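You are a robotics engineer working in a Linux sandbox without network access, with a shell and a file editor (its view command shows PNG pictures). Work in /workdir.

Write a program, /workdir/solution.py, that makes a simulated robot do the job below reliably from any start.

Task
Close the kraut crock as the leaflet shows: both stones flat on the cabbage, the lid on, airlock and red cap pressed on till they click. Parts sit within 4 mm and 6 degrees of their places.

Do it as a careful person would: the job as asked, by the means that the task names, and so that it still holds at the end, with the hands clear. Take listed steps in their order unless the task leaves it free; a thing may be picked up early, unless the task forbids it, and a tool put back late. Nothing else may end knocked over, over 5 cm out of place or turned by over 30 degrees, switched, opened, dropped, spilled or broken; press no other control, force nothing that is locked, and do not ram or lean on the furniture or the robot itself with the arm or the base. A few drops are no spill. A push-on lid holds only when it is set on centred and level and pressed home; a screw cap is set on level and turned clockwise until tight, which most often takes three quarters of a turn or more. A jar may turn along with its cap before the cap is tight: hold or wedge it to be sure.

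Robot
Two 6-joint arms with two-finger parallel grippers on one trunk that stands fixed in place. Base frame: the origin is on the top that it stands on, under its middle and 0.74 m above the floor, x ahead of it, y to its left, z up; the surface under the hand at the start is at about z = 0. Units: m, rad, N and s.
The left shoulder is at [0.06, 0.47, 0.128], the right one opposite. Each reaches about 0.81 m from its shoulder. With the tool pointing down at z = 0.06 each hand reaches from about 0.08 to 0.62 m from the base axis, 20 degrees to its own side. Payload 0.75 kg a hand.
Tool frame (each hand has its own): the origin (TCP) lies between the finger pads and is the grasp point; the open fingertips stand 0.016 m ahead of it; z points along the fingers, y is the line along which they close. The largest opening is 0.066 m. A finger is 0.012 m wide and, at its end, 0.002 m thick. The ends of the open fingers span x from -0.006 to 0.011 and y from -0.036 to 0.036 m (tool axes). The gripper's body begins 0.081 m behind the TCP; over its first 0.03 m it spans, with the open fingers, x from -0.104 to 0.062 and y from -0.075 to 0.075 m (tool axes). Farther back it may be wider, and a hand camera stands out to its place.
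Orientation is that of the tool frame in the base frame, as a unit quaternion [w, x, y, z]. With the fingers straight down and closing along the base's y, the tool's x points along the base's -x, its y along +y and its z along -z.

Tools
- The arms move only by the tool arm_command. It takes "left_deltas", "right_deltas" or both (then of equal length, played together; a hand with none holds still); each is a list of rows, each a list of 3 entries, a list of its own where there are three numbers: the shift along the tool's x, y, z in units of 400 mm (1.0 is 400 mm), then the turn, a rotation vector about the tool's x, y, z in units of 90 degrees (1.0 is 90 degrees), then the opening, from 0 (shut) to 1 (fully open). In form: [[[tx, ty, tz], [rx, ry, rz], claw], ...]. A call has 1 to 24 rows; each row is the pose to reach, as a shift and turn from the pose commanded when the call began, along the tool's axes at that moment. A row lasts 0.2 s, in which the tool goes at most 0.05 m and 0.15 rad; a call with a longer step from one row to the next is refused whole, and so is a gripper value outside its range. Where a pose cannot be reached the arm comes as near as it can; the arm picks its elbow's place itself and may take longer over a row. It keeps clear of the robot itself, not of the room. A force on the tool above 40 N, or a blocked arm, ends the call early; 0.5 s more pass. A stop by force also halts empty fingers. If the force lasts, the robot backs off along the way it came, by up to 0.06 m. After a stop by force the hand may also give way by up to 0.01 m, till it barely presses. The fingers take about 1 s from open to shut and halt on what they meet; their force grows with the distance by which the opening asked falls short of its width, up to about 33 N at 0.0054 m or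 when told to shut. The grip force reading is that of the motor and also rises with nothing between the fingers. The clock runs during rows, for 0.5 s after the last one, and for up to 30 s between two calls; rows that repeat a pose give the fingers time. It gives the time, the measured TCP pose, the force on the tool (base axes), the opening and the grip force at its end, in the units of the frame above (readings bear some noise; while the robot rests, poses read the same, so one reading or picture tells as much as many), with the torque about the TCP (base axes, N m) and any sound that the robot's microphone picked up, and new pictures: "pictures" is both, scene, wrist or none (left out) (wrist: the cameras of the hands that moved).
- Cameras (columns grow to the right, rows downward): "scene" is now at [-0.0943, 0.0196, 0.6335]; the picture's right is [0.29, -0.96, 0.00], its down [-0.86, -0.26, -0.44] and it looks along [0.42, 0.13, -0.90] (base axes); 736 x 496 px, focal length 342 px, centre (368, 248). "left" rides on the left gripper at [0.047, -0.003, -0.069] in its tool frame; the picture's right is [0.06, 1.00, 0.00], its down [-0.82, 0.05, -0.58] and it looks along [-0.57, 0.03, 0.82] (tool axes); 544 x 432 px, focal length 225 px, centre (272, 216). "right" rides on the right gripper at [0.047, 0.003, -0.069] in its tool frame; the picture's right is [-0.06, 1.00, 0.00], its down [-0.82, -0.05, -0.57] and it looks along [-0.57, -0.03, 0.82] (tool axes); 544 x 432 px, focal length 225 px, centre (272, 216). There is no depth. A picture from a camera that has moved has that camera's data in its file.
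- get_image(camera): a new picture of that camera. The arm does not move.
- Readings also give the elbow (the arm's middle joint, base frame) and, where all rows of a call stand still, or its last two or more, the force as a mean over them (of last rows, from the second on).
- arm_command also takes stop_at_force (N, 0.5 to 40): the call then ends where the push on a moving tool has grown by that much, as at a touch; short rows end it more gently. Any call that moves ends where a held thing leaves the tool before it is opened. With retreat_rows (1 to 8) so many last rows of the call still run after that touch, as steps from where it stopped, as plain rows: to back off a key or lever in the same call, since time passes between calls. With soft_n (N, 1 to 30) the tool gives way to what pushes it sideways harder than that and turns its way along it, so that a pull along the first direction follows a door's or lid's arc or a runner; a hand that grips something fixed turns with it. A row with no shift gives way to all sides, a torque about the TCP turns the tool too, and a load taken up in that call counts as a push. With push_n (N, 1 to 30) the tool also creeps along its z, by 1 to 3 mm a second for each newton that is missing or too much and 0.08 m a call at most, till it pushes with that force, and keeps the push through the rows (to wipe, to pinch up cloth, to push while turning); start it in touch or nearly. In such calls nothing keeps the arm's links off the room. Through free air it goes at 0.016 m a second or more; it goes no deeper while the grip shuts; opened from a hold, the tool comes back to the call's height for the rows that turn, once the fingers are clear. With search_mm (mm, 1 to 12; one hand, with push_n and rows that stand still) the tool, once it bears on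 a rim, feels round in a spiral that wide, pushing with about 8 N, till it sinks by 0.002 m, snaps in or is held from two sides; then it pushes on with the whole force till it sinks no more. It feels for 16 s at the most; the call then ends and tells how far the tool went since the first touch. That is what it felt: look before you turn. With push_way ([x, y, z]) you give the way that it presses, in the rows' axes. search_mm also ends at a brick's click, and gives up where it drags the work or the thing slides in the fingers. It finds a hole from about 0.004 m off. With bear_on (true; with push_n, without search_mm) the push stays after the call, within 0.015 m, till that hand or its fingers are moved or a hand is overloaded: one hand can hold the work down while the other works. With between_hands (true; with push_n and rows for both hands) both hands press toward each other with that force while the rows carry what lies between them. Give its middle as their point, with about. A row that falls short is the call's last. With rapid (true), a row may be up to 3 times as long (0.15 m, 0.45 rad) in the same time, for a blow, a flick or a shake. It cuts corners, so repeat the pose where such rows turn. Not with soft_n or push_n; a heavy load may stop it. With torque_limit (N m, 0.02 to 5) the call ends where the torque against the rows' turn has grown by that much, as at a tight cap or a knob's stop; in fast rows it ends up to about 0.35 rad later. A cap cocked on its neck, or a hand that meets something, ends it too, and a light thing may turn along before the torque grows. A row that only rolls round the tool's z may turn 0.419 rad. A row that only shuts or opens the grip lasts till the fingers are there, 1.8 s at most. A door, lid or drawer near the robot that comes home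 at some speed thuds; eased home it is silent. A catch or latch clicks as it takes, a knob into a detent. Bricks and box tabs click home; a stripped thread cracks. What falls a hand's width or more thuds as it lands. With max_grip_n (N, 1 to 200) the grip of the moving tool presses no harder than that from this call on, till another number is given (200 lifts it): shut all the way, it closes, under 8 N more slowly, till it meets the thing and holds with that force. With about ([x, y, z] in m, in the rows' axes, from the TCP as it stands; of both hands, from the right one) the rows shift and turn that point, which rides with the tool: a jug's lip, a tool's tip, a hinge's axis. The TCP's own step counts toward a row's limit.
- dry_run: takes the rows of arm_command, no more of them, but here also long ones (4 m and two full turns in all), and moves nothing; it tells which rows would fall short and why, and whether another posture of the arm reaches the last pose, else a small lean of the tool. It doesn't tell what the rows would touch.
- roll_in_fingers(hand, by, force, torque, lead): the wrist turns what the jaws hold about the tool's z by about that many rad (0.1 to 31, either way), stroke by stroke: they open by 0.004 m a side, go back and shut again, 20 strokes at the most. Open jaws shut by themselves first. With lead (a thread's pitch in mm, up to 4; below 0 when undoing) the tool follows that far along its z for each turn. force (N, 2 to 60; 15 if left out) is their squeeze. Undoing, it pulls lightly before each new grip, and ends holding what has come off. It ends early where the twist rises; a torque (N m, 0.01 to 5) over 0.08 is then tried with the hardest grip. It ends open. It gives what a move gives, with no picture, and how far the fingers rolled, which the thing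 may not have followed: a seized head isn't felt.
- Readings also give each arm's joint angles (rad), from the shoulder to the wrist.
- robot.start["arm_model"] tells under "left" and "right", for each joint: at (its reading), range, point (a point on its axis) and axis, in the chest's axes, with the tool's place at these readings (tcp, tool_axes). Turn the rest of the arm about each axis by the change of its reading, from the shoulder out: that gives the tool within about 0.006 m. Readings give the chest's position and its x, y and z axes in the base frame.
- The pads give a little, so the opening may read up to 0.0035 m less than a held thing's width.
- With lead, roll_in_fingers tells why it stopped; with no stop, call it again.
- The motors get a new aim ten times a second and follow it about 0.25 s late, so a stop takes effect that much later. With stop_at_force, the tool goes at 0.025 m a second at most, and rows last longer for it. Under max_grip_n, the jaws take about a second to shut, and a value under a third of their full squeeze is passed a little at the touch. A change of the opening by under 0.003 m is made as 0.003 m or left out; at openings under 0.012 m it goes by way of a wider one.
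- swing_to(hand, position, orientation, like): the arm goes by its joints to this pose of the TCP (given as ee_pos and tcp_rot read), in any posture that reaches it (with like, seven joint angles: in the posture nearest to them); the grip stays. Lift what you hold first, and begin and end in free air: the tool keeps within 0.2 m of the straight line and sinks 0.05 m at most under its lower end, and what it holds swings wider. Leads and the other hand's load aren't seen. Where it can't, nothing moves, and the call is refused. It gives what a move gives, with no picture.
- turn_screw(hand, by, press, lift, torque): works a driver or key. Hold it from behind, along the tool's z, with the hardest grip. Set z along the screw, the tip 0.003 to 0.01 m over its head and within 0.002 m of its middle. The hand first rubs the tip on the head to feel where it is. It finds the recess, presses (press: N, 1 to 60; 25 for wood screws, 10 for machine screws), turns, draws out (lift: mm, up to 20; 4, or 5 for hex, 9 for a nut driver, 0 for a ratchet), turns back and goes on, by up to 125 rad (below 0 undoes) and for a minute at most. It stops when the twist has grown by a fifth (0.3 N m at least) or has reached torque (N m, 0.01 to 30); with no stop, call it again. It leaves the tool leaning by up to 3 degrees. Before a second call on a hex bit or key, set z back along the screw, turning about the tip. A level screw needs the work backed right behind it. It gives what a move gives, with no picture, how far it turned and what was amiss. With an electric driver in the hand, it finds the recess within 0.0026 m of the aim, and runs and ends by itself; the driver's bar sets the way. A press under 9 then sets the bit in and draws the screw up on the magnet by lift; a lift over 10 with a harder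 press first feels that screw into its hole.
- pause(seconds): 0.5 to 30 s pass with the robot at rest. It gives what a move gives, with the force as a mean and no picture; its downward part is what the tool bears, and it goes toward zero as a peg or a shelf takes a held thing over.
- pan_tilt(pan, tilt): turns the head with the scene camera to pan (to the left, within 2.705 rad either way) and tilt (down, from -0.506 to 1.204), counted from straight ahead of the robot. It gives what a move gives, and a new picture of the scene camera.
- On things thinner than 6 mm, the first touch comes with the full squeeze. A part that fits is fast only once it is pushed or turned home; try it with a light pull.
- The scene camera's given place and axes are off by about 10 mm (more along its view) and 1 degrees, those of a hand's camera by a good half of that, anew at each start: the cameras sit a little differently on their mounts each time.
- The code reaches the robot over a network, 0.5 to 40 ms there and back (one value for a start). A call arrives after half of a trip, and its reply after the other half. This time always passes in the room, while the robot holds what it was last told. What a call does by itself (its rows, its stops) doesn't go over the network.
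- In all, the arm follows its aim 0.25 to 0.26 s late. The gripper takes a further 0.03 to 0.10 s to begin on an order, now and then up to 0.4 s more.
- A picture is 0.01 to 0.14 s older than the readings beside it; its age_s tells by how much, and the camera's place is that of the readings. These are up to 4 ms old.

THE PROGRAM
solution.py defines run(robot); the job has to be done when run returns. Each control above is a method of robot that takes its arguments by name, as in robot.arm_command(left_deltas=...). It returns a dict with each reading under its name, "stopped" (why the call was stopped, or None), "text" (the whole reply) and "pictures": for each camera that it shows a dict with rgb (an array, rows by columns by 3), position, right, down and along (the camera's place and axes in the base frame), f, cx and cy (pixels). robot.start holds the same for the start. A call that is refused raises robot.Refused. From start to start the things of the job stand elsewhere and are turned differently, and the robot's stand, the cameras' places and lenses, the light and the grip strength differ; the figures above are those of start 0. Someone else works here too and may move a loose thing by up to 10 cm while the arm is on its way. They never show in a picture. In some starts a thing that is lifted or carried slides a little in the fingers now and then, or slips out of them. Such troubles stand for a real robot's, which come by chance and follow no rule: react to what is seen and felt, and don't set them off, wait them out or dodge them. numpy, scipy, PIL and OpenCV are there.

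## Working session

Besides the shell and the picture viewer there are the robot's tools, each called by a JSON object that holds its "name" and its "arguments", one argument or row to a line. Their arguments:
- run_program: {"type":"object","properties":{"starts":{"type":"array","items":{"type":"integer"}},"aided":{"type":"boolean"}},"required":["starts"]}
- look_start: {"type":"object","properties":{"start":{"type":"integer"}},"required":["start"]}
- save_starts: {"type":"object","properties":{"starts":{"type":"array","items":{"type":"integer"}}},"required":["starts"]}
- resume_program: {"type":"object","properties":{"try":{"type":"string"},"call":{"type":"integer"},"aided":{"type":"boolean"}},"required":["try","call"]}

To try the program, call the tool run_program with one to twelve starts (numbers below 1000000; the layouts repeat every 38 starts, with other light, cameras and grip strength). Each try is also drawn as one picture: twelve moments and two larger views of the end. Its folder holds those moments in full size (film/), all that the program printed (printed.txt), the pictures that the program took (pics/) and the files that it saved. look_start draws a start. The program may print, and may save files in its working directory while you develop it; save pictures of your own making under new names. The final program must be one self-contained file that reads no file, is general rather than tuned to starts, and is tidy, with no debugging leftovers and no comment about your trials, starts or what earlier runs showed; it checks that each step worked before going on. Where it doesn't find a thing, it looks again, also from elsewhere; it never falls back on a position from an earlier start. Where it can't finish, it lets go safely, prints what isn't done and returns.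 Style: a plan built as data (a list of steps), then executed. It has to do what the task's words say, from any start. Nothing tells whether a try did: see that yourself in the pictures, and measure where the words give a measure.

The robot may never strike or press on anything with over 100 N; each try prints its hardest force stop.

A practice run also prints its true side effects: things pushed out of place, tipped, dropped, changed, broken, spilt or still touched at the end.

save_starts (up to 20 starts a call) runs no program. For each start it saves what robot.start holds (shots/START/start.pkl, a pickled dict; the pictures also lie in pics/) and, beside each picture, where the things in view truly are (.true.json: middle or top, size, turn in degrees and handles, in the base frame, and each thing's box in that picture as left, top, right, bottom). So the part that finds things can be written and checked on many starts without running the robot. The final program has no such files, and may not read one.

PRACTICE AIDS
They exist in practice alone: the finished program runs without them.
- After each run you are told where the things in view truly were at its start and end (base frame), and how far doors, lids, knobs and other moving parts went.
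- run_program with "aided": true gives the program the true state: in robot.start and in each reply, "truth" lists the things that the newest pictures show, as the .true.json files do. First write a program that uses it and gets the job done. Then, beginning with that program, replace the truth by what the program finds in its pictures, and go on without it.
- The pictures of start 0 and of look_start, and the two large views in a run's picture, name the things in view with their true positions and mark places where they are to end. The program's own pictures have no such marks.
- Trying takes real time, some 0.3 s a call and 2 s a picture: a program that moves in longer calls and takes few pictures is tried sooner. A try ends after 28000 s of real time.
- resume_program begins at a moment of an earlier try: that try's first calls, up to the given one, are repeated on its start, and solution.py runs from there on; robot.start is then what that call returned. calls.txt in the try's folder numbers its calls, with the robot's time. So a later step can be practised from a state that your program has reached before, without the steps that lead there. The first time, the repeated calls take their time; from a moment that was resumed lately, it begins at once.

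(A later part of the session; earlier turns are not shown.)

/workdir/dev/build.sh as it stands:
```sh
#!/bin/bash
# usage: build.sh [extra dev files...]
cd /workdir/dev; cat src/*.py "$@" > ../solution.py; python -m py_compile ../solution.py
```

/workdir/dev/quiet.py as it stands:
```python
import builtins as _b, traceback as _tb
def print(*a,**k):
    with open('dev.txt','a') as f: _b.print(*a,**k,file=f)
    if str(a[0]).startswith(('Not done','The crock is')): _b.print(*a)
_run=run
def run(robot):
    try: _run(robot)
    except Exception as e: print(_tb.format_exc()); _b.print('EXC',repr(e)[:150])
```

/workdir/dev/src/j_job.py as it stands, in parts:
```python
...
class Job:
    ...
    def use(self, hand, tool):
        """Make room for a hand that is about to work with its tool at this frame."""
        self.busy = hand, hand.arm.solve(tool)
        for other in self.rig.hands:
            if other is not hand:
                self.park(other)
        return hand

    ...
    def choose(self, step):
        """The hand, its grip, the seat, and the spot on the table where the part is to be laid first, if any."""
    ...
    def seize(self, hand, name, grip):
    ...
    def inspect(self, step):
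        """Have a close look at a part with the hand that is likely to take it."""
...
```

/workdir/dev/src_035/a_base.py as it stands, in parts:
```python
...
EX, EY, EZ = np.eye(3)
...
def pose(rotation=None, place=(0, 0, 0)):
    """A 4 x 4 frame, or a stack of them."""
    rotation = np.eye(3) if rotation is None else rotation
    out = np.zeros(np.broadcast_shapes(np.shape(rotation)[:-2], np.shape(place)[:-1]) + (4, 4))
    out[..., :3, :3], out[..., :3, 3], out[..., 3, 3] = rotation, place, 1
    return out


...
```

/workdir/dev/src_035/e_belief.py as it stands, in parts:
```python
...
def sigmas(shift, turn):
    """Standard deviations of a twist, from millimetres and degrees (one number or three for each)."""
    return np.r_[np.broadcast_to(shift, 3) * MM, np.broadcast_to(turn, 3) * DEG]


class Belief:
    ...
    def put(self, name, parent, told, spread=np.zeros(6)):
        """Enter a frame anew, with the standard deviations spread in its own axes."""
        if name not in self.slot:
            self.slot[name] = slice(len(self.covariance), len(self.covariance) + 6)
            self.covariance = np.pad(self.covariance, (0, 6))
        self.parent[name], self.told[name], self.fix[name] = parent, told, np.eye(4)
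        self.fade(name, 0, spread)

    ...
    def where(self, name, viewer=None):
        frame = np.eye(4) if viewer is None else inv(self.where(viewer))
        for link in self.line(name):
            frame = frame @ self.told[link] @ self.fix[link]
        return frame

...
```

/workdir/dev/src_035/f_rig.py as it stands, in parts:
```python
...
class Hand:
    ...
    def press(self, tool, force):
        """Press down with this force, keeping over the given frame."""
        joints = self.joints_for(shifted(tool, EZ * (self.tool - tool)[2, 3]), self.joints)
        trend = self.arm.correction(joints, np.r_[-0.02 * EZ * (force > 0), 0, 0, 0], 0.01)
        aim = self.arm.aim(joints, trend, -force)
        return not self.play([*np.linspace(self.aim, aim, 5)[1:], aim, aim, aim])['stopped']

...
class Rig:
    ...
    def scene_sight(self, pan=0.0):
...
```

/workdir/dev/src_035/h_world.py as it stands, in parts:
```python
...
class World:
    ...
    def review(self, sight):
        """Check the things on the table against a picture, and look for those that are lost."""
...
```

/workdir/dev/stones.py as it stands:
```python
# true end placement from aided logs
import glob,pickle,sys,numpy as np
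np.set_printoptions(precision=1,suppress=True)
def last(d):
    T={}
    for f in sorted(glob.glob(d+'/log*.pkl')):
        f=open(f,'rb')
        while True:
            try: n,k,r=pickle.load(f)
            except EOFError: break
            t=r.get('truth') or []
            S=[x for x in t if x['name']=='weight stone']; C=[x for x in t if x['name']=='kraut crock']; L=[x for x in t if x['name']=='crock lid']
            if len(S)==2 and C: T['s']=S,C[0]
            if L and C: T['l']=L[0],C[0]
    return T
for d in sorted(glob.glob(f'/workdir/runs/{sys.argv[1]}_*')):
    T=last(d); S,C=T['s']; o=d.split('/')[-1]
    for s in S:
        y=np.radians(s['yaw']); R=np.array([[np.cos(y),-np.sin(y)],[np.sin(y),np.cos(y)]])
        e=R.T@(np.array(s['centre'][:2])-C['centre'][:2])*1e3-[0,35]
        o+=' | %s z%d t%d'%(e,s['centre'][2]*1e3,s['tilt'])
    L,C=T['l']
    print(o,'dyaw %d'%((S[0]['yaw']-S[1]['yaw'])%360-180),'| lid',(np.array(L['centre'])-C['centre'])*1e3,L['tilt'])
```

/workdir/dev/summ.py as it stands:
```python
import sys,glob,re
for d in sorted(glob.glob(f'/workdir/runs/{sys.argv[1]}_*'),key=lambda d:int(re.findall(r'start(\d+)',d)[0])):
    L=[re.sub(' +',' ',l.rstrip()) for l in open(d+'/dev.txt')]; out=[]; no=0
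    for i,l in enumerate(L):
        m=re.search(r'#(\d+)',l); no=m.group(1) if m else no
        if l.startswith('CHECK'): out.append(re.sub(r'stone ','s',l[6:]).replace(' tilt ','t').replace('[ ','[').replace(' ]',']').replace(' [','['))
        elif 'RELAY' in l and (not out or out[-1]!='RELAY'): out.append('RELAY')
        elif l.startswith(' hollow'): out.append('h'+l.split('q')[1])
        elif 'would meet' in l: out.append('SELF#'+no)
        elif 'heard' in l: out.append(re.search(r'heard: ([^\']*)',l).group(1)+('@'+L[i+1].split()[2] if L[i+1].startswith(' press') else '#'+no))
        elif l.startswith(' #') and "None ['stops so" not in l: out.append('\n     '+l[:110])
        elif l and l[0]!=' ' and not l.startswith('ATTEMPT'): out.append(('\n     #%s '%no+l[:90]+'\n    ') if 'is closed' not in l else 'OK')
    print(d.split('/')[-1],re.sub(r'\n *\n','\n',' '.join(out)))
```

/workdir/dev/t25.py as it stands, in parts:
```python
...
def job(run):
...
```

{"name": "run_program", "arguments": {
  "starts": [4026,4028,4035,4036,4037,4038,4039,4040,4041,4042,4043,4044],
  "aided": true
}}

```text
start 4026: the program ran to its end; ended at 409 s after 910 calls; force stops 0; side effects: none; picture: runs/036_start4026/film.png
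truly, at the start (base frame, m): kraut crock middle [0.313, -0.06, 0.063], turned -81.0 degrees; weight stone middle [0.314, 0.136, 0.017], turned -127.0 degrees; weight stone middle [0.069, 0.215, 0.017], turned 31.0 degrees; crock lid middle [0.393, -0.26, 0.02], turned -166.0 degrees; airlock middle [0.106, -0.309, 0.016], turned 5.0 degrees; airlock cap middle [0.222, -0.472, 0.007], turned 138.0 degrees; drilled block middle [0.352, -0.413, 0.014], turned -84.0 degrees; kraut crock leaflet middle [0.664, -0.105, 0.133], turned -89.0 degrees
truly, at the end (base frame, m): kraut crock middle [0.313, -0.06, 0.063], turned -81.0 degrees; crock lid middle [0.312, -0.061, 0.137], turned 103.0 degrees; airlock middle [0.312, -0.061, 0.174], turned 176.0 degrees; airlock cap middle [0.312, -0.061, 0.209], turned -57.0 degrees; drilled block middle [0.352, -0.413, 0.014], turned -84.0 degrees
The crock is closed.

start 4028: the program ran to its end; ended at 301 s after 203 calls; force stops 0; side effects: none; picture: runs/036_start4028/film.png
truly, at the start (base frame, m): kraut crock middle [0.352, 0.06, 0.063], turned 107.0 degrees; weight stone middle [0.283, 0.25, 0.017], turned -168.0 degrees; weight stone middle [0.26, 0.419, 0.017], turned -109.0 degrees; crock lid middle [0.272, -0.157, 0.02], turned -69.0 degrees; airlock middle [0.107, -0.252, 0.016], turned -172.0 degrees; airlock cap middle [0.026, -0.097, 0.007], turned 143.0 degrees; kraut crock leaflet middle [0.58, 0.198, 0.133], turned -84.0 degrees; drilled block middle [0.255, -0.31, 0.014], turned -85.0 degrees
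truly, at the end (base frame, m): kraut crock middle [0.352, 0.06, 0.063], turned 107.0 degrees; weight stone middle [0.341, 0.025, 0.089], turned 165.0 degrees; weight stone middle [0.36, 0.093, 0.089], turned -15.0 degrees; crock lid middle [0.35, 0.059, 0.137], turned 21.0 degrees; airlock middle [0.35, 0.059, 0.174], turned -165.0 degrees; airlock cap middle [0.35, 0.059, 0.209], turned 69.0 degrees; drilled block middle [0.255, -0.31, 0.014], turned -85.0 degrees; kraut crock leaflet middle [0.58, 0.198, 0.133], turned -84.0 degrees
The crock is closed.

start 4035: the program ran to its end; ended at 316 s after 193 calls; force stops 0; side effects: none; picture: runs/036_start4035/film.png
truly, at the start (base frame, m): kraut crock middle [0.346, -0.01, 0.063], turned -79.0 degrees; weight stone middle [0.081, 0.135, 0.017], turned 121.0 degrees; weight stone middle [0.369, 0.173, 0.017], turned -179.0 degrees; crock lid middle [0.312, -0.259, 0.02], turned 158.0 degrees; airlock middle [0.036, -0.265, 0.016], turned -13.0 degrees; airlock cap middle [0.113, -0.137, 0.007], turned 78.0 degrees; kraut crock leaflet middle [0.599, 0.0, 0.133], turned -89.0 degrees; drilled block middle [0.293, -0.439, 0.014], turned -87.0 degrees
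truly, at the end (base frame, m): kraut crock middle [0.346, -0.01, 0.063], turned -79.0 degrees; weight stone middle [0.312, -0.016, 0.089], turned 105.0 degrees; crock lid middle [0.345, -0.012, 0.137], turned -11.0 degrees; airlock middle [0.345, -0.012, 0.174], turned 176.0 degrees; airlock cap middle [0.345, -0.012, 0.209], turned -44.0 degrees; drilled block middle [0.293, -0.439, 0.014], turned -87.0 degrees
The crock is closed.

start 4036: the program ran to its end; ended at 288 s after 189 calls; force stops 0; side effects: none; picture: runs/036_start4036/film.png
truly, at the start (base frame, m): kraut crock middle [0.267, -0.045, 0.063], turned -86.0 degrees; weight stone middle [0.327, 0.178, 0.017], turned 110.0 degrees; weight stone middle [0.175, 0.158, 0.017], turned 109.0 degrees; crock lid middle [0.238, -0.247, 0.02], turned 101.0 degrees; airlock middle [0.474, -0.362, 0.016], turned -82.0 degrees; airlock cap middle [0.123, -0.068, 0.007], turned 61.0 degrees; drilled block middle [0.31, -0.425, 0.014], turned -83.0 degrees; kraut crock leaflet middle [0.62, -0.121, 0.133], turned -85.0 degrees
truly, at the end (base frame, m): kraut crock middle [0.267, -0.045, 0.063], turned -86.0 degrees; weight stone middle [0.299, -0.027, 0.089], turned -60.0 degrees; weight stone middle [0.237, -0.061, 0.089], turned 120.0 degrees; crock lid middle [0.268, -0.046, 0.137], turned -172.0 degrees; airlock middle [0.268, -0.046, 0.174], turned -44.0 degrees; airlock cap middle [0.268, -0.046, 0.209], turned 79.0 degrees; drilled block middle [0.31, -0.425, 0.014], turned -83.0 degrees
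The crock is closed.

start 4037: the program ran to its end; ended at 297 s after 186 calls; force stops 0; side effects: none; picture: runs/036_start4037/film.png
truly, at the start (base frame, m): kraut crock middle [0.292, -0.072, 0.063], turned -98.0 degrees; weight stone middle [0.247, 0.126, 0.017], turned -155.0 degrees; weight stone middle [0.195, 0.341, 0.017], turned -92.0 degrees; crock lid middle [0.197, -0.298, 0.02], turned -29.0 degrees; airlock middle [0.414, -0.51, 0.016], turned -129.0 degrees; airlock cap middle [0.34, -0.572, 0.007], turned 171.0 degrees; kraut crock leaflet middle [0.539, 0.013, 0.133], turned -78.0 degrees; drilled block middle [0.31, -0.461, 0.014], turned -89.0 degrees
truly, at the end (base frame, m): kraut crock middle [0.292, -0.072, 0.063], turned -98.0 degrees; weight stone middle [0.322, -0.056, 0.089], turned -59.0 degrees; weight stone middle [0.262, -0.089, 0.089], turned 120.0 degrees; crock lid middle [0.291, -0.073, 0.137], turned 152.0 degrees; airlock middle [0.291, -0.073, 0.174], turned -43.0 degrees; airlock cap middle [0.291, -0.073, 0.209], turned 142.0 degrees; drilled block middle [0.31, -0.461, 0.014], turned -89.0 degrees
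The crock is closed.

start 4038: the program ran to its end; ended at 389 s after 227 calls; force stops 0; side effects: none; picture: runs/036_start4038/film.png
truly, at the start (base frame, m): kraut crock middle [0.272, -0.054, 0.063], turned -174.0 degrees; weight stone middle [0.433, 0.142, 0.017], turned -15.0 degrees; weight stone middle [0.257, 0.291, 0.017], turned -53.0 degrees; crock lid middle [0.423, -0.263, 0.02], turned -106.0 degrees; airlock middle [0.158, -0.228, 0.016], turned -125.0 degrees; airlock cap middle [0.083, -0.251, 0.007], turned 82.0 degrees; drilled block middle [0.312, -0.431, 0.014], turned -90.0 degrees; kraut crock leaflet middle [0.657, -0.102, 0.133], turned -95.0 degrees
truly, at the end (base frame, m): kraut crock middle [0.272, -0.054, 0.063], turned -174.0 degrees; crock lid middle [0.272, -0.054, 0.137], turned -172.0 degrees; airlock middle [0.272, -0.054, 0.174], turned -11.0 degrees; airlock cap middle [0.272, -0.054, 0.209], turned -179.0 degrees; drilled block middle [0.312, -0.431, 0.014], turned -90.0 degrees
The crock is closed.

start 4039: the program ran to its end; ended at 326 s after 225 calls; force stops 0; side effects: none; picture: runs/036_start4039/film.png
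truly, at the start (base frame, m): kraut crock middle [0.349, 0.144, 0.063], turned 179.0 degrees; weight stone middle [0.354, 0.417, 0.017], turned 85.0 degrees; weight stone middle [0.122, 0.285, 0.017], turned -137.0 degrees; crock lid middle [0.306, -0.108, 0.02], turned -77.0 degrees; airlock middle [0.142, 0.021, 0.016], turned -28.0 degrees; airlock cap middle [0.122, -0.193, 0.007], turned 48.0 degrees; kraut crock leaflet middle [0.603, 0.194, 0.133], turned -78.0 degrees; drilled block middle [0.319, -0.249, 0.014], turned -87.0 degrees
truly, at the end (base frame, m): kraut crock middle [0.349, 0.144, 0.063], turned 179.0 degrees; crock lid middle [0.35, 0.145, 0.137], turned -92.0 degrees; airlock middle [0.35, 0.145, 0.174], turned 22.0 degrees; airlock cap middle [0.35, 0.145, 0.21], turned 108.0 degrees; drilled block middle [0.319, -0.249, 0.014], turned -87.0 degrees
The crock is closed.

start 4040: the program ran to its end; ended at 327 s after 203 calls; force stops 0; side effects: none; picture: runs/036_start4040/film.png
truly, at the start (base frame, m): kraut crock middle [0.395, 0.047, 0.063], turned -107.0 degrees; weight stone middle [0.284, 0.278, 0.017], turned -5.0 degrees; weight stone middle [0.371, 0.443, 0.017], turned -138.0 degrees; crock lid middle [0.325, -0.156, 0.02], turned -82.0 degrees; airlock middle [0.297, -0.418, 0.016], turned 169.0 degrees; airlock cap middle [0.173, -0.066, 0.007], turned 15.0 degrees; drilled block middle [0.283, -0.297, 0.014], turned -93.0 degrees; kraut crock leaflet middle [0.633, -0.075, 0.133], turned -103.0 degrees
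truly, at the end (base frame, m): kraut crock middle [0.395, 0.047, 0.063], turned -107.0 degrees; crock lid middle [0.394, 0.047, 0.137], turned -171.0 degrees; airlock middle [0.394, 0.047, 0.174], turned 78.0 degrees; airlock cap middle [0.394, 0.047, 0.209], turned 16.0 degrees; drilled block middle [0.283, -0.297, 0.014], turned -93.0 degrees
The crock is closed.

start 4041: the program ran to its end; ended at 279 s after 167 calls; force stops 0; side effects: none; picture: runs/036_start4041/film.png
truly, at the start (base frame, m): kraut crock middle [0.204, 0.035, 0.063], turned -172.0 degrees; weight stone middle [0.116, 0.25, 0.017], turned -123.0 degrees; weight stone middle [0.297, 0.468, 0.017], turned 146.0 degrees; crock lid middle [0.404, 0.025, 0.02], turned -91.0 degrees; airlock middle [0.467, -0.351, 0.016], turned -130.0 degrees; airlock cap middle [0.255, -0.107, 0.007], turned 39.0 degrees; drilled block middle [0.379, -0.292, 0.014], turned -123.0 degrees; kraut crock leaflet middle [0.608, 0.216, 0.133], turned -92.0 degrees
truly, at the end (base frame, m): kraut crock middle [0.204, 0.035, 0.063], turned -172.0 degrees; weight stone middle [0.234, 0.052, 0.089], turned -61.0 degrees; weight stone middle [0.174, 0.018, 0.089], turned 120.0 degrees; crock lid middle [0.204, 0.034, 0.137], turned -136.0 degrees; airlock middle [0.204, 0.034, 0.174], turned -45.0 degrees; airlock cap middle [0.204, 0.034, 0.209], turned -35.0 degrees; drilled block middle [0.379, -0.292, 0.014], turned -123.0 degrees
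The crock is closed.

start 4042: the program ran to its end; ended at 362 s after 216 calls; force stops 0; side effects: none; picture: runs/036_start4042/film.png
truly, at the start (base frame, m): kraut crock middle [0.334, -0.109, 0.063], turned -158.0 degrees; weight stone middle [0.15, 0.105, 0.017], turned -56.0 degrees; weight stone middle [0.197, 0.33, 0.017], turned -24.0 degrees; crock lid middle [0.117, -0.274, 0.02], turned 18.0 degrees; airlock middle [0.256, -0.297, 0.016], turned -91.0 degrees; airlock cap middle [0.471, -0.31, 0.007], turned 119.0 degrees; kraut crock leaflet middle [0.581, 0.077, 0.133], turned -68.0 degrees; drilled block middle [0.345, -0.418, 0.014], turned -84.0 degrees
truly, at the end (base frame, m): kraut crock middle [0.334, -0.109, 0.063], turned -158.0 degrees; crock lid middle [0.333, -0.11, 0.137], turned 123.0 degrees; airlock middle [0.333, -0.11, 0.174], turned 65.0 degrees; airlock cap middle [0.333, -0.11, 0.209], turned -179.0 degrees; drilled block middle [0.345, -0.418, 0.014], turned -84.0 degrees
The crock is closed.

start 4043: the program ran to its end; ended at 428 s after 281 calls; force stops 0; side effects: none; picture: runs/036_start4043/film.png
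truly, at the start (base frame, m): kraut crock middle [0.25, -0.065, 0.063], turned -136.0 degrees; weight stone middle [0.194, 0.158, 0.017], turned 108.0 degrees; weight stone middle [0.432, 0.306, 0.017], turned -42.0 degrees; crock lid middle [0.323, -0.299, 0.02], turned -75.0 degrees; airlock middle [0.32, -0.538, 0.016], turned -12.0 degrees; airlock cap middle [0.208, -0.576, 0.007], turned -30.0 degrees; kraut crock leaflet middle [0.596, -0.223, 0.133], turned -90.0 degrees; drilled block middle [0.254, -0.455, 0.014], turned -94.0 degrees
truly, at the end (base frame, m): kraut crock middle [0.25, -0.065, 0.063], turned -136.0 degrees; crock lid middle [0.25, -0.065, 0.137], turned 31.0 degrees; airlock middle [0.25, -0.065, 0.174], turned 50.0 degrees; airlock cap middle [0.25, -0.065, 0.209], turned -144.0 degrees; drilled block middle [0.254, -0.455, 0.014], turned -94.0 degrees; kraut crock leaflet middle [0.596, -0.223, 0.133], turned -90.0 degrees
The crock is closed.

start 4044: the program ran to its end; ended at 464 s after 857 calls; force stops 0; side effects: none; picture: runs/036_start4044/film.png
truly, at the start (base frame, m): kraut crock middle [0.29, -0.077, 0.063], turned -82.0 degrees; weight stone middle [0.248, 0.113, 0.017], turned 115.0 degrees; weight stone middle [0.182, 0.33, 0.017], turned -66.0 degrees; crock lid middle [0.304, -0.286, 0.02], turned -82.0 degrees; airlock middle [0.423, -0.411, 0.016], turned 159.0 degrees; airlock cap middle [0.174, -0.377, 0.007], turned -133.0 degrees; kraut crock leaflet middle [0.605, -0.092, 0.133], turned -74.0 degrees; drilled block middle [0.325, -0.437, 0.014], turned -85.0 degrees
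truly, at the end (base frame, m): kraut crock middle [0.29, -0.077, 0.063], turned -82.0 degrees; crock lid middle [0.289, -0.08, 0.137], turned -172.0 degrees; airlock middle [0.289, -0.08, 0.174], turned -61.0 degrees; airlock cap middle [0.289, -0.08, 0.209], turned 29.0 degrees; drilled block middle [0.325, -0.437, 0.014], turned -85.0 degrees
The crock is closed.
```

```bash
cd /workdir/dev; python summ.py 036 | grep -v arm_command | cut -c1-200; python stones.py 036; tail -42 ../runs/036_start4039/dev.txt | sed 's/  */ /g' | cut -c1-140
```

```text
036_start4026 thud#19 
     #19 stone 1: the left hand was stopped: stopped in row 9 (left hand): the held thing left the 
     s1[-0.4 -0.7 -1.]t1.3 s2[-1.8 -0. -0.6]t1.2 lid[0. -1.6 0.3]t0.3 RELAY snap@15 h0.11 cap[0.2 1. -2.2]t1.1 snap@19 OK
036_start4028 thud#19 
     #19 stone 1: the left hand was stopped: stopped in row 5 (left hand): the held thing left the 
     s1[-1. -1.5 -0.7]t0.7 s2[0.1 -1.2 0.8]t0.5 lid[-0.3 0.3 -0.]t0.2 snap@18 h0.27 snap@15 OK
036_start4035 s1[-0. -1.2 -0.7]t0.9 
     #57 stone 2: the left hand was stopped: stopped in row 4 (left hand): the held thing left the 
     s2[0.4 3.2 0.8]t0.9 lid[0.2 -0.3 1.6]t0.1 snap@15 h0.24 cap[-0.2 -0.5 -0.3]t1.0 snap@24 OK
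036_start4036 
     #16 stone 1: the left hand was stopped: stopped in row 6 (left hand): the held thing left the 
     s1[1.5 -0.4 -0.5]t1.0 s2[1.6 0.4 -0.3]t1.0 lid[-0. 0.4 0.8]t0.2 snap@15 h0.31 snap@15 OK
036_start4037 s1[0.8 -0.7 -0.1]t0.8 s2[0.5 -2.9 -0.3]t0.5 lid[-0.6 0.9 1.2]t0.6 
     #103 airlock: the airlock is not seen where it should be
     snap@15 h0.27 cap[-0.3 -0. -1.]t0.9 snap@19 OK
036_start4038 s1[0.6 -0.4 0.1]t0.5 s2[0.5 -0.3 0.3]t1.0 
     #86 lid: the right hand was stopped: stopped in row 6 (right hand): the held thing left the to
     lid[-0.4 0.1 -0.2]t0.1 RELAY snap@18 RELAY h0.30 thud#188 
     #188 cap: the right hand was stopped: stopped in row 7 (right hand): the held thing left the to
     h0.28 snap@15 OK
036_start4039 s1[0.3 0.9 -0.5]t0.6 
     #41 stone 2: the stone 2 is not seen where it should be
     s2[0.1 1.7 0.3]t0.3 
     #102 lid: the left hand was stopped: stopped in row 6 (left hand): the held thing left the tool
     lid[0.8 -0.4 1.1]t0.2 thud#147 
     #147 airlock: the left hand was stopped: stopped in row 11 (left hand): the held thing left the
     snap@18 h0.33 snap#216 OK
036_start4040 
     #13 stone 1: the stone 1 is not seen where it should be
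     s1[-0.6 0.8 0.2]t1.3 s2[-1.2 -0.5 0.5]t0.7 lid[0. 0. 0.5]t0.1 
     #124 airlock: the right hand was stopped: stopped in row 6 (right hand): the held thing left th
     snap@15 h0.25 cap[-0.2 0.1 -0.7]t1.0 snap@19 OK
036_start4041 
     #13 stone 1: the stone 1 is not seen where it should be
     s1[-0.3 -0.9 0.]t0.9 s2[1.4 0.4 -0.2]t0.7 lid[0.4 0.6 1.2]t0.1 snap@18 h0.37 snap@12 OK
036_start4042 s1[3.4 0. -0.1]t0.6 s2[0.9 1.7 -0.3]t0.8 lid[-0.1 -0.7 0.8]t0.0 RELAY snap@22 h0.32 cap[0.3 0.1 -0.8]t1.6 snap@28 OK
036_start4043 s1[1.5 0.4 -0.5]t1.2 
     #54 stone 2: the left hand was stopped: stopped in row 6 (left hand): the held thing left the 
     s2[2.2 0.4 0.2]t0.5 thud#105 
     #105 lid: the right hand was stopped: stopped in row 8 (right hand): the held thing left the to
     lid[-0.2 0.7 0.7]t0.2 RELAY snap@18 RELAY h0.24 h0.24 snap@15 OK
036_start4044 s1[-0.4 1.1 0.1]t0.6 s2[0.5 2.3 1.]t0.9 lid[-0.1 0.5 1.]t0.1 snap@22 RELAY h0.16 h0.09 cap[1.8 0.1 14.1]t1.2 
     #192 cap: the cap does not sit right
     #200 cap: the cap is not seen where it should be
     h0.39 cap[-0.7 -0.8 -0.]t0.4 snap@24 OK
036_start4026 | [-0.4 -1. ] z89 t0 | [-0.  1.] z89 t0 dyaw 1 | lid [-1. -1. 74.] 0
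036_start4028 | [1.6 1.7] z89 t0 | [-0.8 -1.1] z89 t0 dyaw 0 | lid [-2. -1. 74.] 0
036_start4035 | [ 3.  -0.6] z89 t0 | [-0.2 -0.8] z89 t0 dyaw 0 | lid [-1. -2. 74.] 0
036_start4036 | [0.4 1.7] z89 t0 | [ 1.1 -1. ] z89 t0 dyaw 0 | lid [ 1. -1. 74.] 0
036_start4037 | [ 1.7 -1. ] z89 t0 | [ 0.3 -0.5] z89 t0 dyaw 1 | lid [-1. -1. 74.] 0
036_start4038 | [-0.1  1.1] z89 t0 | [-1.5 -0.3] z89 t0 dyaw 0 | lid [ 0.  0. 74.] 0
036_start4039 | [0. 1.] z89 t0 | [-0. -1.] z89 t0 dyaw 0 | lid [ 1.  1. 74.] 0
036_start4040 | [-0.7 -0.3] z89 t0 | [2.  0.3] z89 t0 dyaw 0 | lid [-1.  0. 74.] 0
036_start4041 | [-0.3 -0.5] z89 t0 | [ 0.3 -0.5] z89 t0 dyaw -1 | lid [ 0. -1. 74.] 0
036_start4042 | [-0.4  1. ] z89 t0 | [-0.4 -3. ] z89 t0 dyaw 0 | lid [-1. -1. 74.] 0
036_start4043 | [ 1.4 -1. ] z89 t0 | [-1.6  2. ] z89 t0 dyaw 0 | lid [ 0.  0. 74.] 0
036_start4044 | [-2.1  1.7] z89 t0 | [1.4 0.4] z89 t0 dyaw -1 | lid [-1. -3. 74.] 0
 see #191 l cap True q0.85 sh0.93 sur [3 3] [ 0. -0.2 -0.1 0.9 -0. -0.1] true [ 122 -193 7] t0 err [6.3 3.5 0. ]
 move #192 l [ 127.8 -187.2 19.5] miss [-1.5 -0.5 1.2 -0.2 -0.2 -0.2] F [0.5 0.3 0.9] o52.2
 see #193 l cap True q0.85 sh0.94 sur [2 2] [ 0.1 -0.1 -0.1 0.7 -0. -0.1] true [ 122 -193 7] t0 err [6.3 3.5 0. ]
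 move #194 l [ 127.8 -187.2 19.5] miss [-1. -0.4 1.2 -0.3 -0.2 -0.2] F [-0.6 5. -0.3] o52.2
 see #195 l cap True q0.85 sh0.98 sur [1 1] [ 0. -0.1 -0.2 0.6 0.1 0.1] true [ 122 -193 7] t0 err [6.2 3.5 0. ]
 grip #196 0.0 -> 37.8 23.3
 move #197 l [ 125.8 -189.1 61.2] miss [-1.2 -0.1 -3.3 0.3 0.3 -0.3] F [-0.1 -0.5 -2.3] o37.8
 see #198 l cap True q0.86 sh0.63 sur [4 4] [-2.5 0.6 1.5 -0.1 -0.3 -0.6] true [ 119 -195 44] t1 err [ 5.9 3.4 -0.6]
 choose cap left tool z [0.08, -0.5, -0.87] 
 see #199 l cap True q0.86 sh0.64 sur [0 0] [-0. -0. 0.1 -0. 0. 0.1] true [ 119 -195 44] t1 err [ 5.9 3.3 -0.6]
 hollow False q0.33
 travel #200 l [352. 144.6 262.7] [0.93, -0.02, 1.57, -0.23, 1.22, 0.69] miss [-8. -7. 11. -2. -8. -2.]
 see #201 l cap True q0.76 sh0.63 sur [3 3] [-0.2 0.3 -0.9 0.9 -0. -0.1] true [347 142 248] t0 err [7. 1.9 0.9]
 see #201 l lid True q0.69 sh0.32 sur [33 6] [ 1.2 2.1 -1.2 -0.4 0. -0. ] true [350 145 137] t0 err [ 7. 0.8 -0.5]
 see #201 l airlock True q0.66 sh0.87 sur [1 1] [-0.1 -0.3 0.7 -0.3 -0.1 -0.2] true [350 145 174] t0 err [7.1 0.8 0.2]
 move #202 l [354.8 146.5 238. ] miss [ 1.8 1.5 -0.5 0.4 -0. 0.5] F [ 2.6 -2.9 0. ] o37.8
 see #203 l cap True q0.79 sh0.64 sur [1 1] [ 0.1 0.1 -0.5 0.5 0. 0. ] true [352 146 225] t2 err [ 6.8 1.6 -1.2]
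 see #203 l lid True q0.77 sh0.34 sur [1 1] [ 0.4 0.1 -0.6 -0.1 -0. -0.1] true [350 145 137] t0 err [ 6.9 0.9 -0.5]
 see #203 l airlock True q0.67 sh0.80 sur [2 2] [ 0.2 0.3 0.3 -0.6 -0. -0. ] true [350 145 174] t0 err [7.2 0.8 0.2]
 move #204 l [354.9 146.4 237.8] miss [ 1.8 0.6 1. -0.2 0.2 0.5] F [ 3.1 -2.9 0.6] o37.8
 see #205 l cap True q0.80 sh0.63 sur [0 0] [ 0. 0.1 -0.3 0.1 0.1 0.1] true [351 146 226] t2 err [ 7.9 0.4 -0.7]
 see #205 l lid True q0.77 sh0.33 sur [1 1] [-0.3 0. -0.3 0. -0.1 -0.2] true [350 145 137] t0 err [ 6.9 0.9 -0.5]
 see #205 l airlock True q0.70 sh0.81 sur [3 3] [-0.3 0.4 0.2 -0.6 -0.1 -0.2] true [350 145 174] t0 err [7.2 0.8 0.2]
 move #206 l [355.1 146.4 237.7] miss [ 0.5 0.2 0.9 -0. -0. 0.2] F [ 2.2 -2.7 1. ] o37.8
 see #207 l cap True q0.79 sh0.63 sur [0 0] [-0. 0.1 -0.3 0.1 0. 0. ] true [350 145 226] t2 err [ 7.6 1. -0.8]
 see #207 l lid True q0.77 sh0.34 sur [1 1] [ 0. 0. -0.4 0.1 -0. -0.1] true [350 145 137] t0 err [ 6.9 0.9 -0.5]
 see #207 l airlock True q0.70 sh0.80 sur [1 1] [ 0.1 -0.1 0.4 -0.5 -0.1 -0.1] true [350 145 174] t0 err [7.3 0.8 0.2]
 move #208 l [355.2 146.3 229.6] miss [-0.4 -0.4 -1.4 -0. -0.1 -0.3] F [ 1.1 -2.2 1.9] o37.8
 see #209 l cap True q0.77 sh0.63 sur [2 2] [ 0.2 0.2 -0.6 -0.1 0.3 0.6] true [349 145 216] t2 err [ 7.7 0.5 -1. ]
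 see #209 l lid True q0.81 sh0.39 sur [0 0] [-0.1 -0.1 -0. -0. 0. 0. ] true [350 145 137] t0 err [ 6.9 0.9 -0.5]
 see #209 l airlock True q0.73 sh0.61 sur [5 5] [-0.5 1. -0.7 -0.8 -0.2 -0.5] true [350 145 174] t0 err [7.3 0.7 0.2]
 press #210 3 miss [-0.5 0.8 2.8 0.4 -0.1 0.1] F [ 1. -1. 2.2] o37.8
 press #211 6 miss [-0.3 1. 0. 0.4 0.2 0. ] F [ 0. -0.5 4.5] o37.8
 press #212 9 miss [ 0.1 0.8 -0.3 0.2 -0. 0.1] F [-0.1 0.3 10.3] o37.8
 press #213 12 miss [-0. 0.7 -0.3 0.1 -0.1 0. ] F [-0.5 1.3 13.7] o37.8
 press #214 15 miss [ 0.1 0.7 -0.3 0.1 -0.1 0. ] F [-0.5 0.3 18. ] o37.8
 press #215 0 miss [ 0.1 -0.2 0.1 -0.1 0. -0.1] F [ 0.9 -0.2 1. ] o37.8
 #216 arm_command None ['heard: snap']
 grip #216 60.0 -> 59.8 0.0
 move #217 l [323.4 159.2 278.3] miss [ 1.5 1.5 -2.2 0.3 0.2 0.2] F [-0.6 0.8 -2.4] o59.8
 travel #218 l [279.7 469.9 278.7] [-0.04, -0.44, 1.83, 0.09, 1.81, 0.02] miss [-4. -9. 5. 1. -3. -7.]
The crock is closed.
```

```bash
cd /workdir/dev; cat > t69.py <<'EOF'
import glob,pickle,sys,numpy as np
d,a,b=sys.argv[1],int(sys.argv[2]),int(sys.argv[3]); i=-1
for f in sorted(glob.glob(f'/workdir/runs/{d}/log*.pkl')):
    f=open(f,'rb')
    while True:
        try: n,k,r=pickle.load(f)
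        except EOFError: break
        i+=1
        if a<=i<=b and 'time_s' in r:
            h='left' if 'left_deltas' in k else 'right'
            print(i,r['time_s'],r[h+'_ee_pos'],r[h+'_wrist_force'],r[h+'_grasp_force'],[(x['centre'],x['foot_top_z'],x['tilt']) for x in r['truth'] if x['name']=='airlock cap'],[l for l in r['text'].split('\n') if 'heard' in l])
EOF
python t69.py 036_start4039 208 218; grep -h -B1 -A1 "heard: snap" ../runs/0{24,27,32,34,36}_*/dev.txt | grep -v heard | grep -v '^--' | awk 'NR%2==0{print $1,$3}' | sort | uniq -c; tail -12 ../runs/036_start4039/calls.txt
```

```text
208 306.2 [0.3505, 0.1578, 0.2212] [1.1, -2.2, 1.9] 22.9 [([0.349, 0.145, 0.216], [0.208, 0.224], 2)] []
210 308.6 [0.3506, 0.1588, 0.2183] [1.0, -1.0, 2.2] 23.1 [([0.35, 0.146, 0.213], [0.205, 0.221], 2)] []
211 310.6 [0.3508, 0.159, 0.2156] [0.0, -0.5, 4.5] 22.6 [([0.35, 0.146, 0.21], [0.202, 0.218], 2)] []
212 312.5 [0.3513, 0.1589, 0.2152] [-0.1, 0.3, 10.3] 23.2 [([0.35, 0.145, 0.21], [0.202, 0.217], 0)] []
213 314.4 [0.3512, 0.1588, 0.2152] [-0.5, 1.3, 13.7] 23.1 [([0.35, 0.145, 0.209], [0.202, 0.217], 0)] []
214 316.3 [0.3513, 0.1588, 0.2152] [-0.5, 0.3, 18.0] 23.8 [([0.35, 0.145, 0.209], [0.202, 0.217], 0)] []
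215 318.2 [0.3514, 0.1586, 0.2153] [0.9, -0.2, 1.0] 22.8 [([0.35, 0.145, 0.21], [0.203, 0.217], 0)] []
216 320.3 [0.3514, 0.1586, 0.2153] [1.0, -1.3, -0.1] 0.0 [([0.35, 0.145, 0.21], [0.203, 0.217], 0)] ['heard: snap']
217 322.4 [0.3191, 0.1698, 0.268] [-0.6, 0.8, -2.4] 0.1 [([0.35, 0.145, 0.21], [0.203, 0.217], 0)] []
218 326.3 [0.2713, 0.4594, 0.2804] [-1.3, -0.3, -1.2] 0.1 [([0.35, 0.145, 0.21], [0.203, 0.217], 0)] []
      1 grip 60.0
      3 press 12
      1 press 14
     38 press 15
     25 press 18
     13 press 19
      5 press 22
     11 press 24
      6 press 28
214 304.6 s get_image
215 306.2 s arm_command
216 306.2 s get_image
217 308.6 s arm_command
218 310.6 s arm_command
219 312.5 s arm_command
220 314.4 s arm_command
221 316.3 s arm_command
222 318.2 s arm_command
223 320.3 s arm_command
224 322.4 s arm_command
225 326.3 s arm_command
```

```bash
cd /workdir/dev; cat resume.py; python - <<'EOF'
import glob,pickle,collections
C=collections.Counter()
for d in sorted(glob.glob('/workdir/runs/03[246]_*')):
    f=open(sorted(glob.glob(d+'/log*.pkl'))[-1],'rb'); v=None
    while True:
        try: n,k,r=pickle.load(f)
        except EOFError: break
        T={x['name']:x for x in r.get('truth') or []}
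        if 'airlock cap' in T and 'airlock' in T: v=str([(T[n]['centre'][2],T[n]['foot_top_z']) for n in('airlock','airlock cap')])
    C[v]+=1
print(C)
EOF
```

```text
# ---- development only: take up a half-done state from the truth
_begin=Job.begin
def _begin2(job):
    _begin(job); rb=job.rig.robot; job.rig.scene_sight(); T=rb.truth; b=job.belief
    n=0 if T['crock lid']['centre'][2]<.1 else 3 if T['airlock']['centre'][2]<.15 else 4
    if n:
        b.put('crock',None,true_frame(T['kraut crock']),sigmas((8,8,0),0)); job.world.lost.discard('crock')
    for k,st in enumerate(PLAN[:n]):
        b.put(st.part,st.onto,pose(spin(2,k*np.pi),EZ*st.height),sigmas((.5,.5,0),0)); job.world.lost.discard(st.part); job.done.append(st.part)
Job.begin=_begin2
_co=Job.carry_out
Job.carry_out=lambda j,st:st.part in j.done or _co(j,st)
_run1=run
def run(robot):
    robot.start['pictures']={c:robot.get_image(camera=c)['pictures'][c] for c in('left','right')}
    _run1(robot)
Counter({'[(0.174, [0.136, 0.212]), (0.209, [0.202, 0.216])]': 35, '[(0.174, [0.136, 0.212]), (0.21, [0.203, 0.217])]': 1})
```

```bash
cd /workdir/dev; cat > pull.py <<'EOF'

def _pull(job,st):
    if st.part!='cap': return True
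    b=job.belief; b.put('cap','airlock',pose(None,EZ*st.height),sigmas((.5,.5,0),0)); job.world.lost.discard('cap')
    job.world.review(job.rig.scene_sight())
    hand=job.inspect(st); hand,grip,_,_=job.choose(st); job.seize(job.use(hand,b.where('cap')@grip),'cap',grip)
    for f in (-1,-2,-3,-4,-6,-8,-11,-14,-18):
        hand.press(hand.tool,f); z=job.rig.robot.truth['airlock cap']['centre'][2]; print('PULL',f,z,job.rig.robot.truth['crock lid']['centre'][2])
        if z>.216: break
    raise SystemExit
Job.carry_out=_pull
EOF
./build.sh dbg.py trace.py resume.py pull.py quiet.py
```

```text
(no output)
```

{"name": "resume_program", "arguments": {
  "try": "036_start4039",
  "call": 225,
  "aided": true
}}

```text
start 4039: the program ran to its end; ended at 376 s after 29 calls; force stops 0; side effects: kraut cap is still touched; picture: runs/037_start4039/film.png
truly, at the start (base frame, m): kraut crock middle [0.349, 0.144, 0.063], turned 179.0 degrees; weight stone middle [0.354, 0.417, 0.017], turned 85.0 degrees; weight stone middle [0.122, 0.285, 0.017], turned -137.0 degrees; crock lid middle [0.306, -0.108, 0.02], turned -77.0 degrees; airlock middle [0.142, 0.021, 0.016], turned -28.0 degrees; airlock cap middle [0.122, -0.193, 0.007], turned 48.0 degrees; kraut crock leaflet middle [0.603, 0.194, 0.133], turned -78.0 degrees; drilled block middle [0.319, -0.249, 0.014], turned -87.0 degrees
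truly, at the end (base frame, m): kraut crock middle [0.349, 0.144, 0.063], turned 179.0 degrees; weight stone middle [0.349, 0.18, 0.089], turned 0.0 degrees; weight stone middle [0.349, 0.11, 0.089], turned 180.0 degrees; crock lid middle [0.353, 0.14, 0.148], turned -91.0 degrees; airlock middle [0.353, 0.141, 0.186], turned 22.0 degrees; airlock cap middle [0.352, 0.142, 0.221], turned 109.0 degrees; kraut crock leaflet middle [0.603, 0.194, 0.133], turned -78.0 degrees; drilled block middle [0.319, -0.249, 0.014], turned -87.0 degrees
```

```bash
cd /workdir/dev; ./build.sh; cp -r src src_038; cp ../solution.py solution_038.py; awk 'length>120' ../solution.py; grep -c 'truth\|pickle\|open(' ../solution.py
```

```text
0
```

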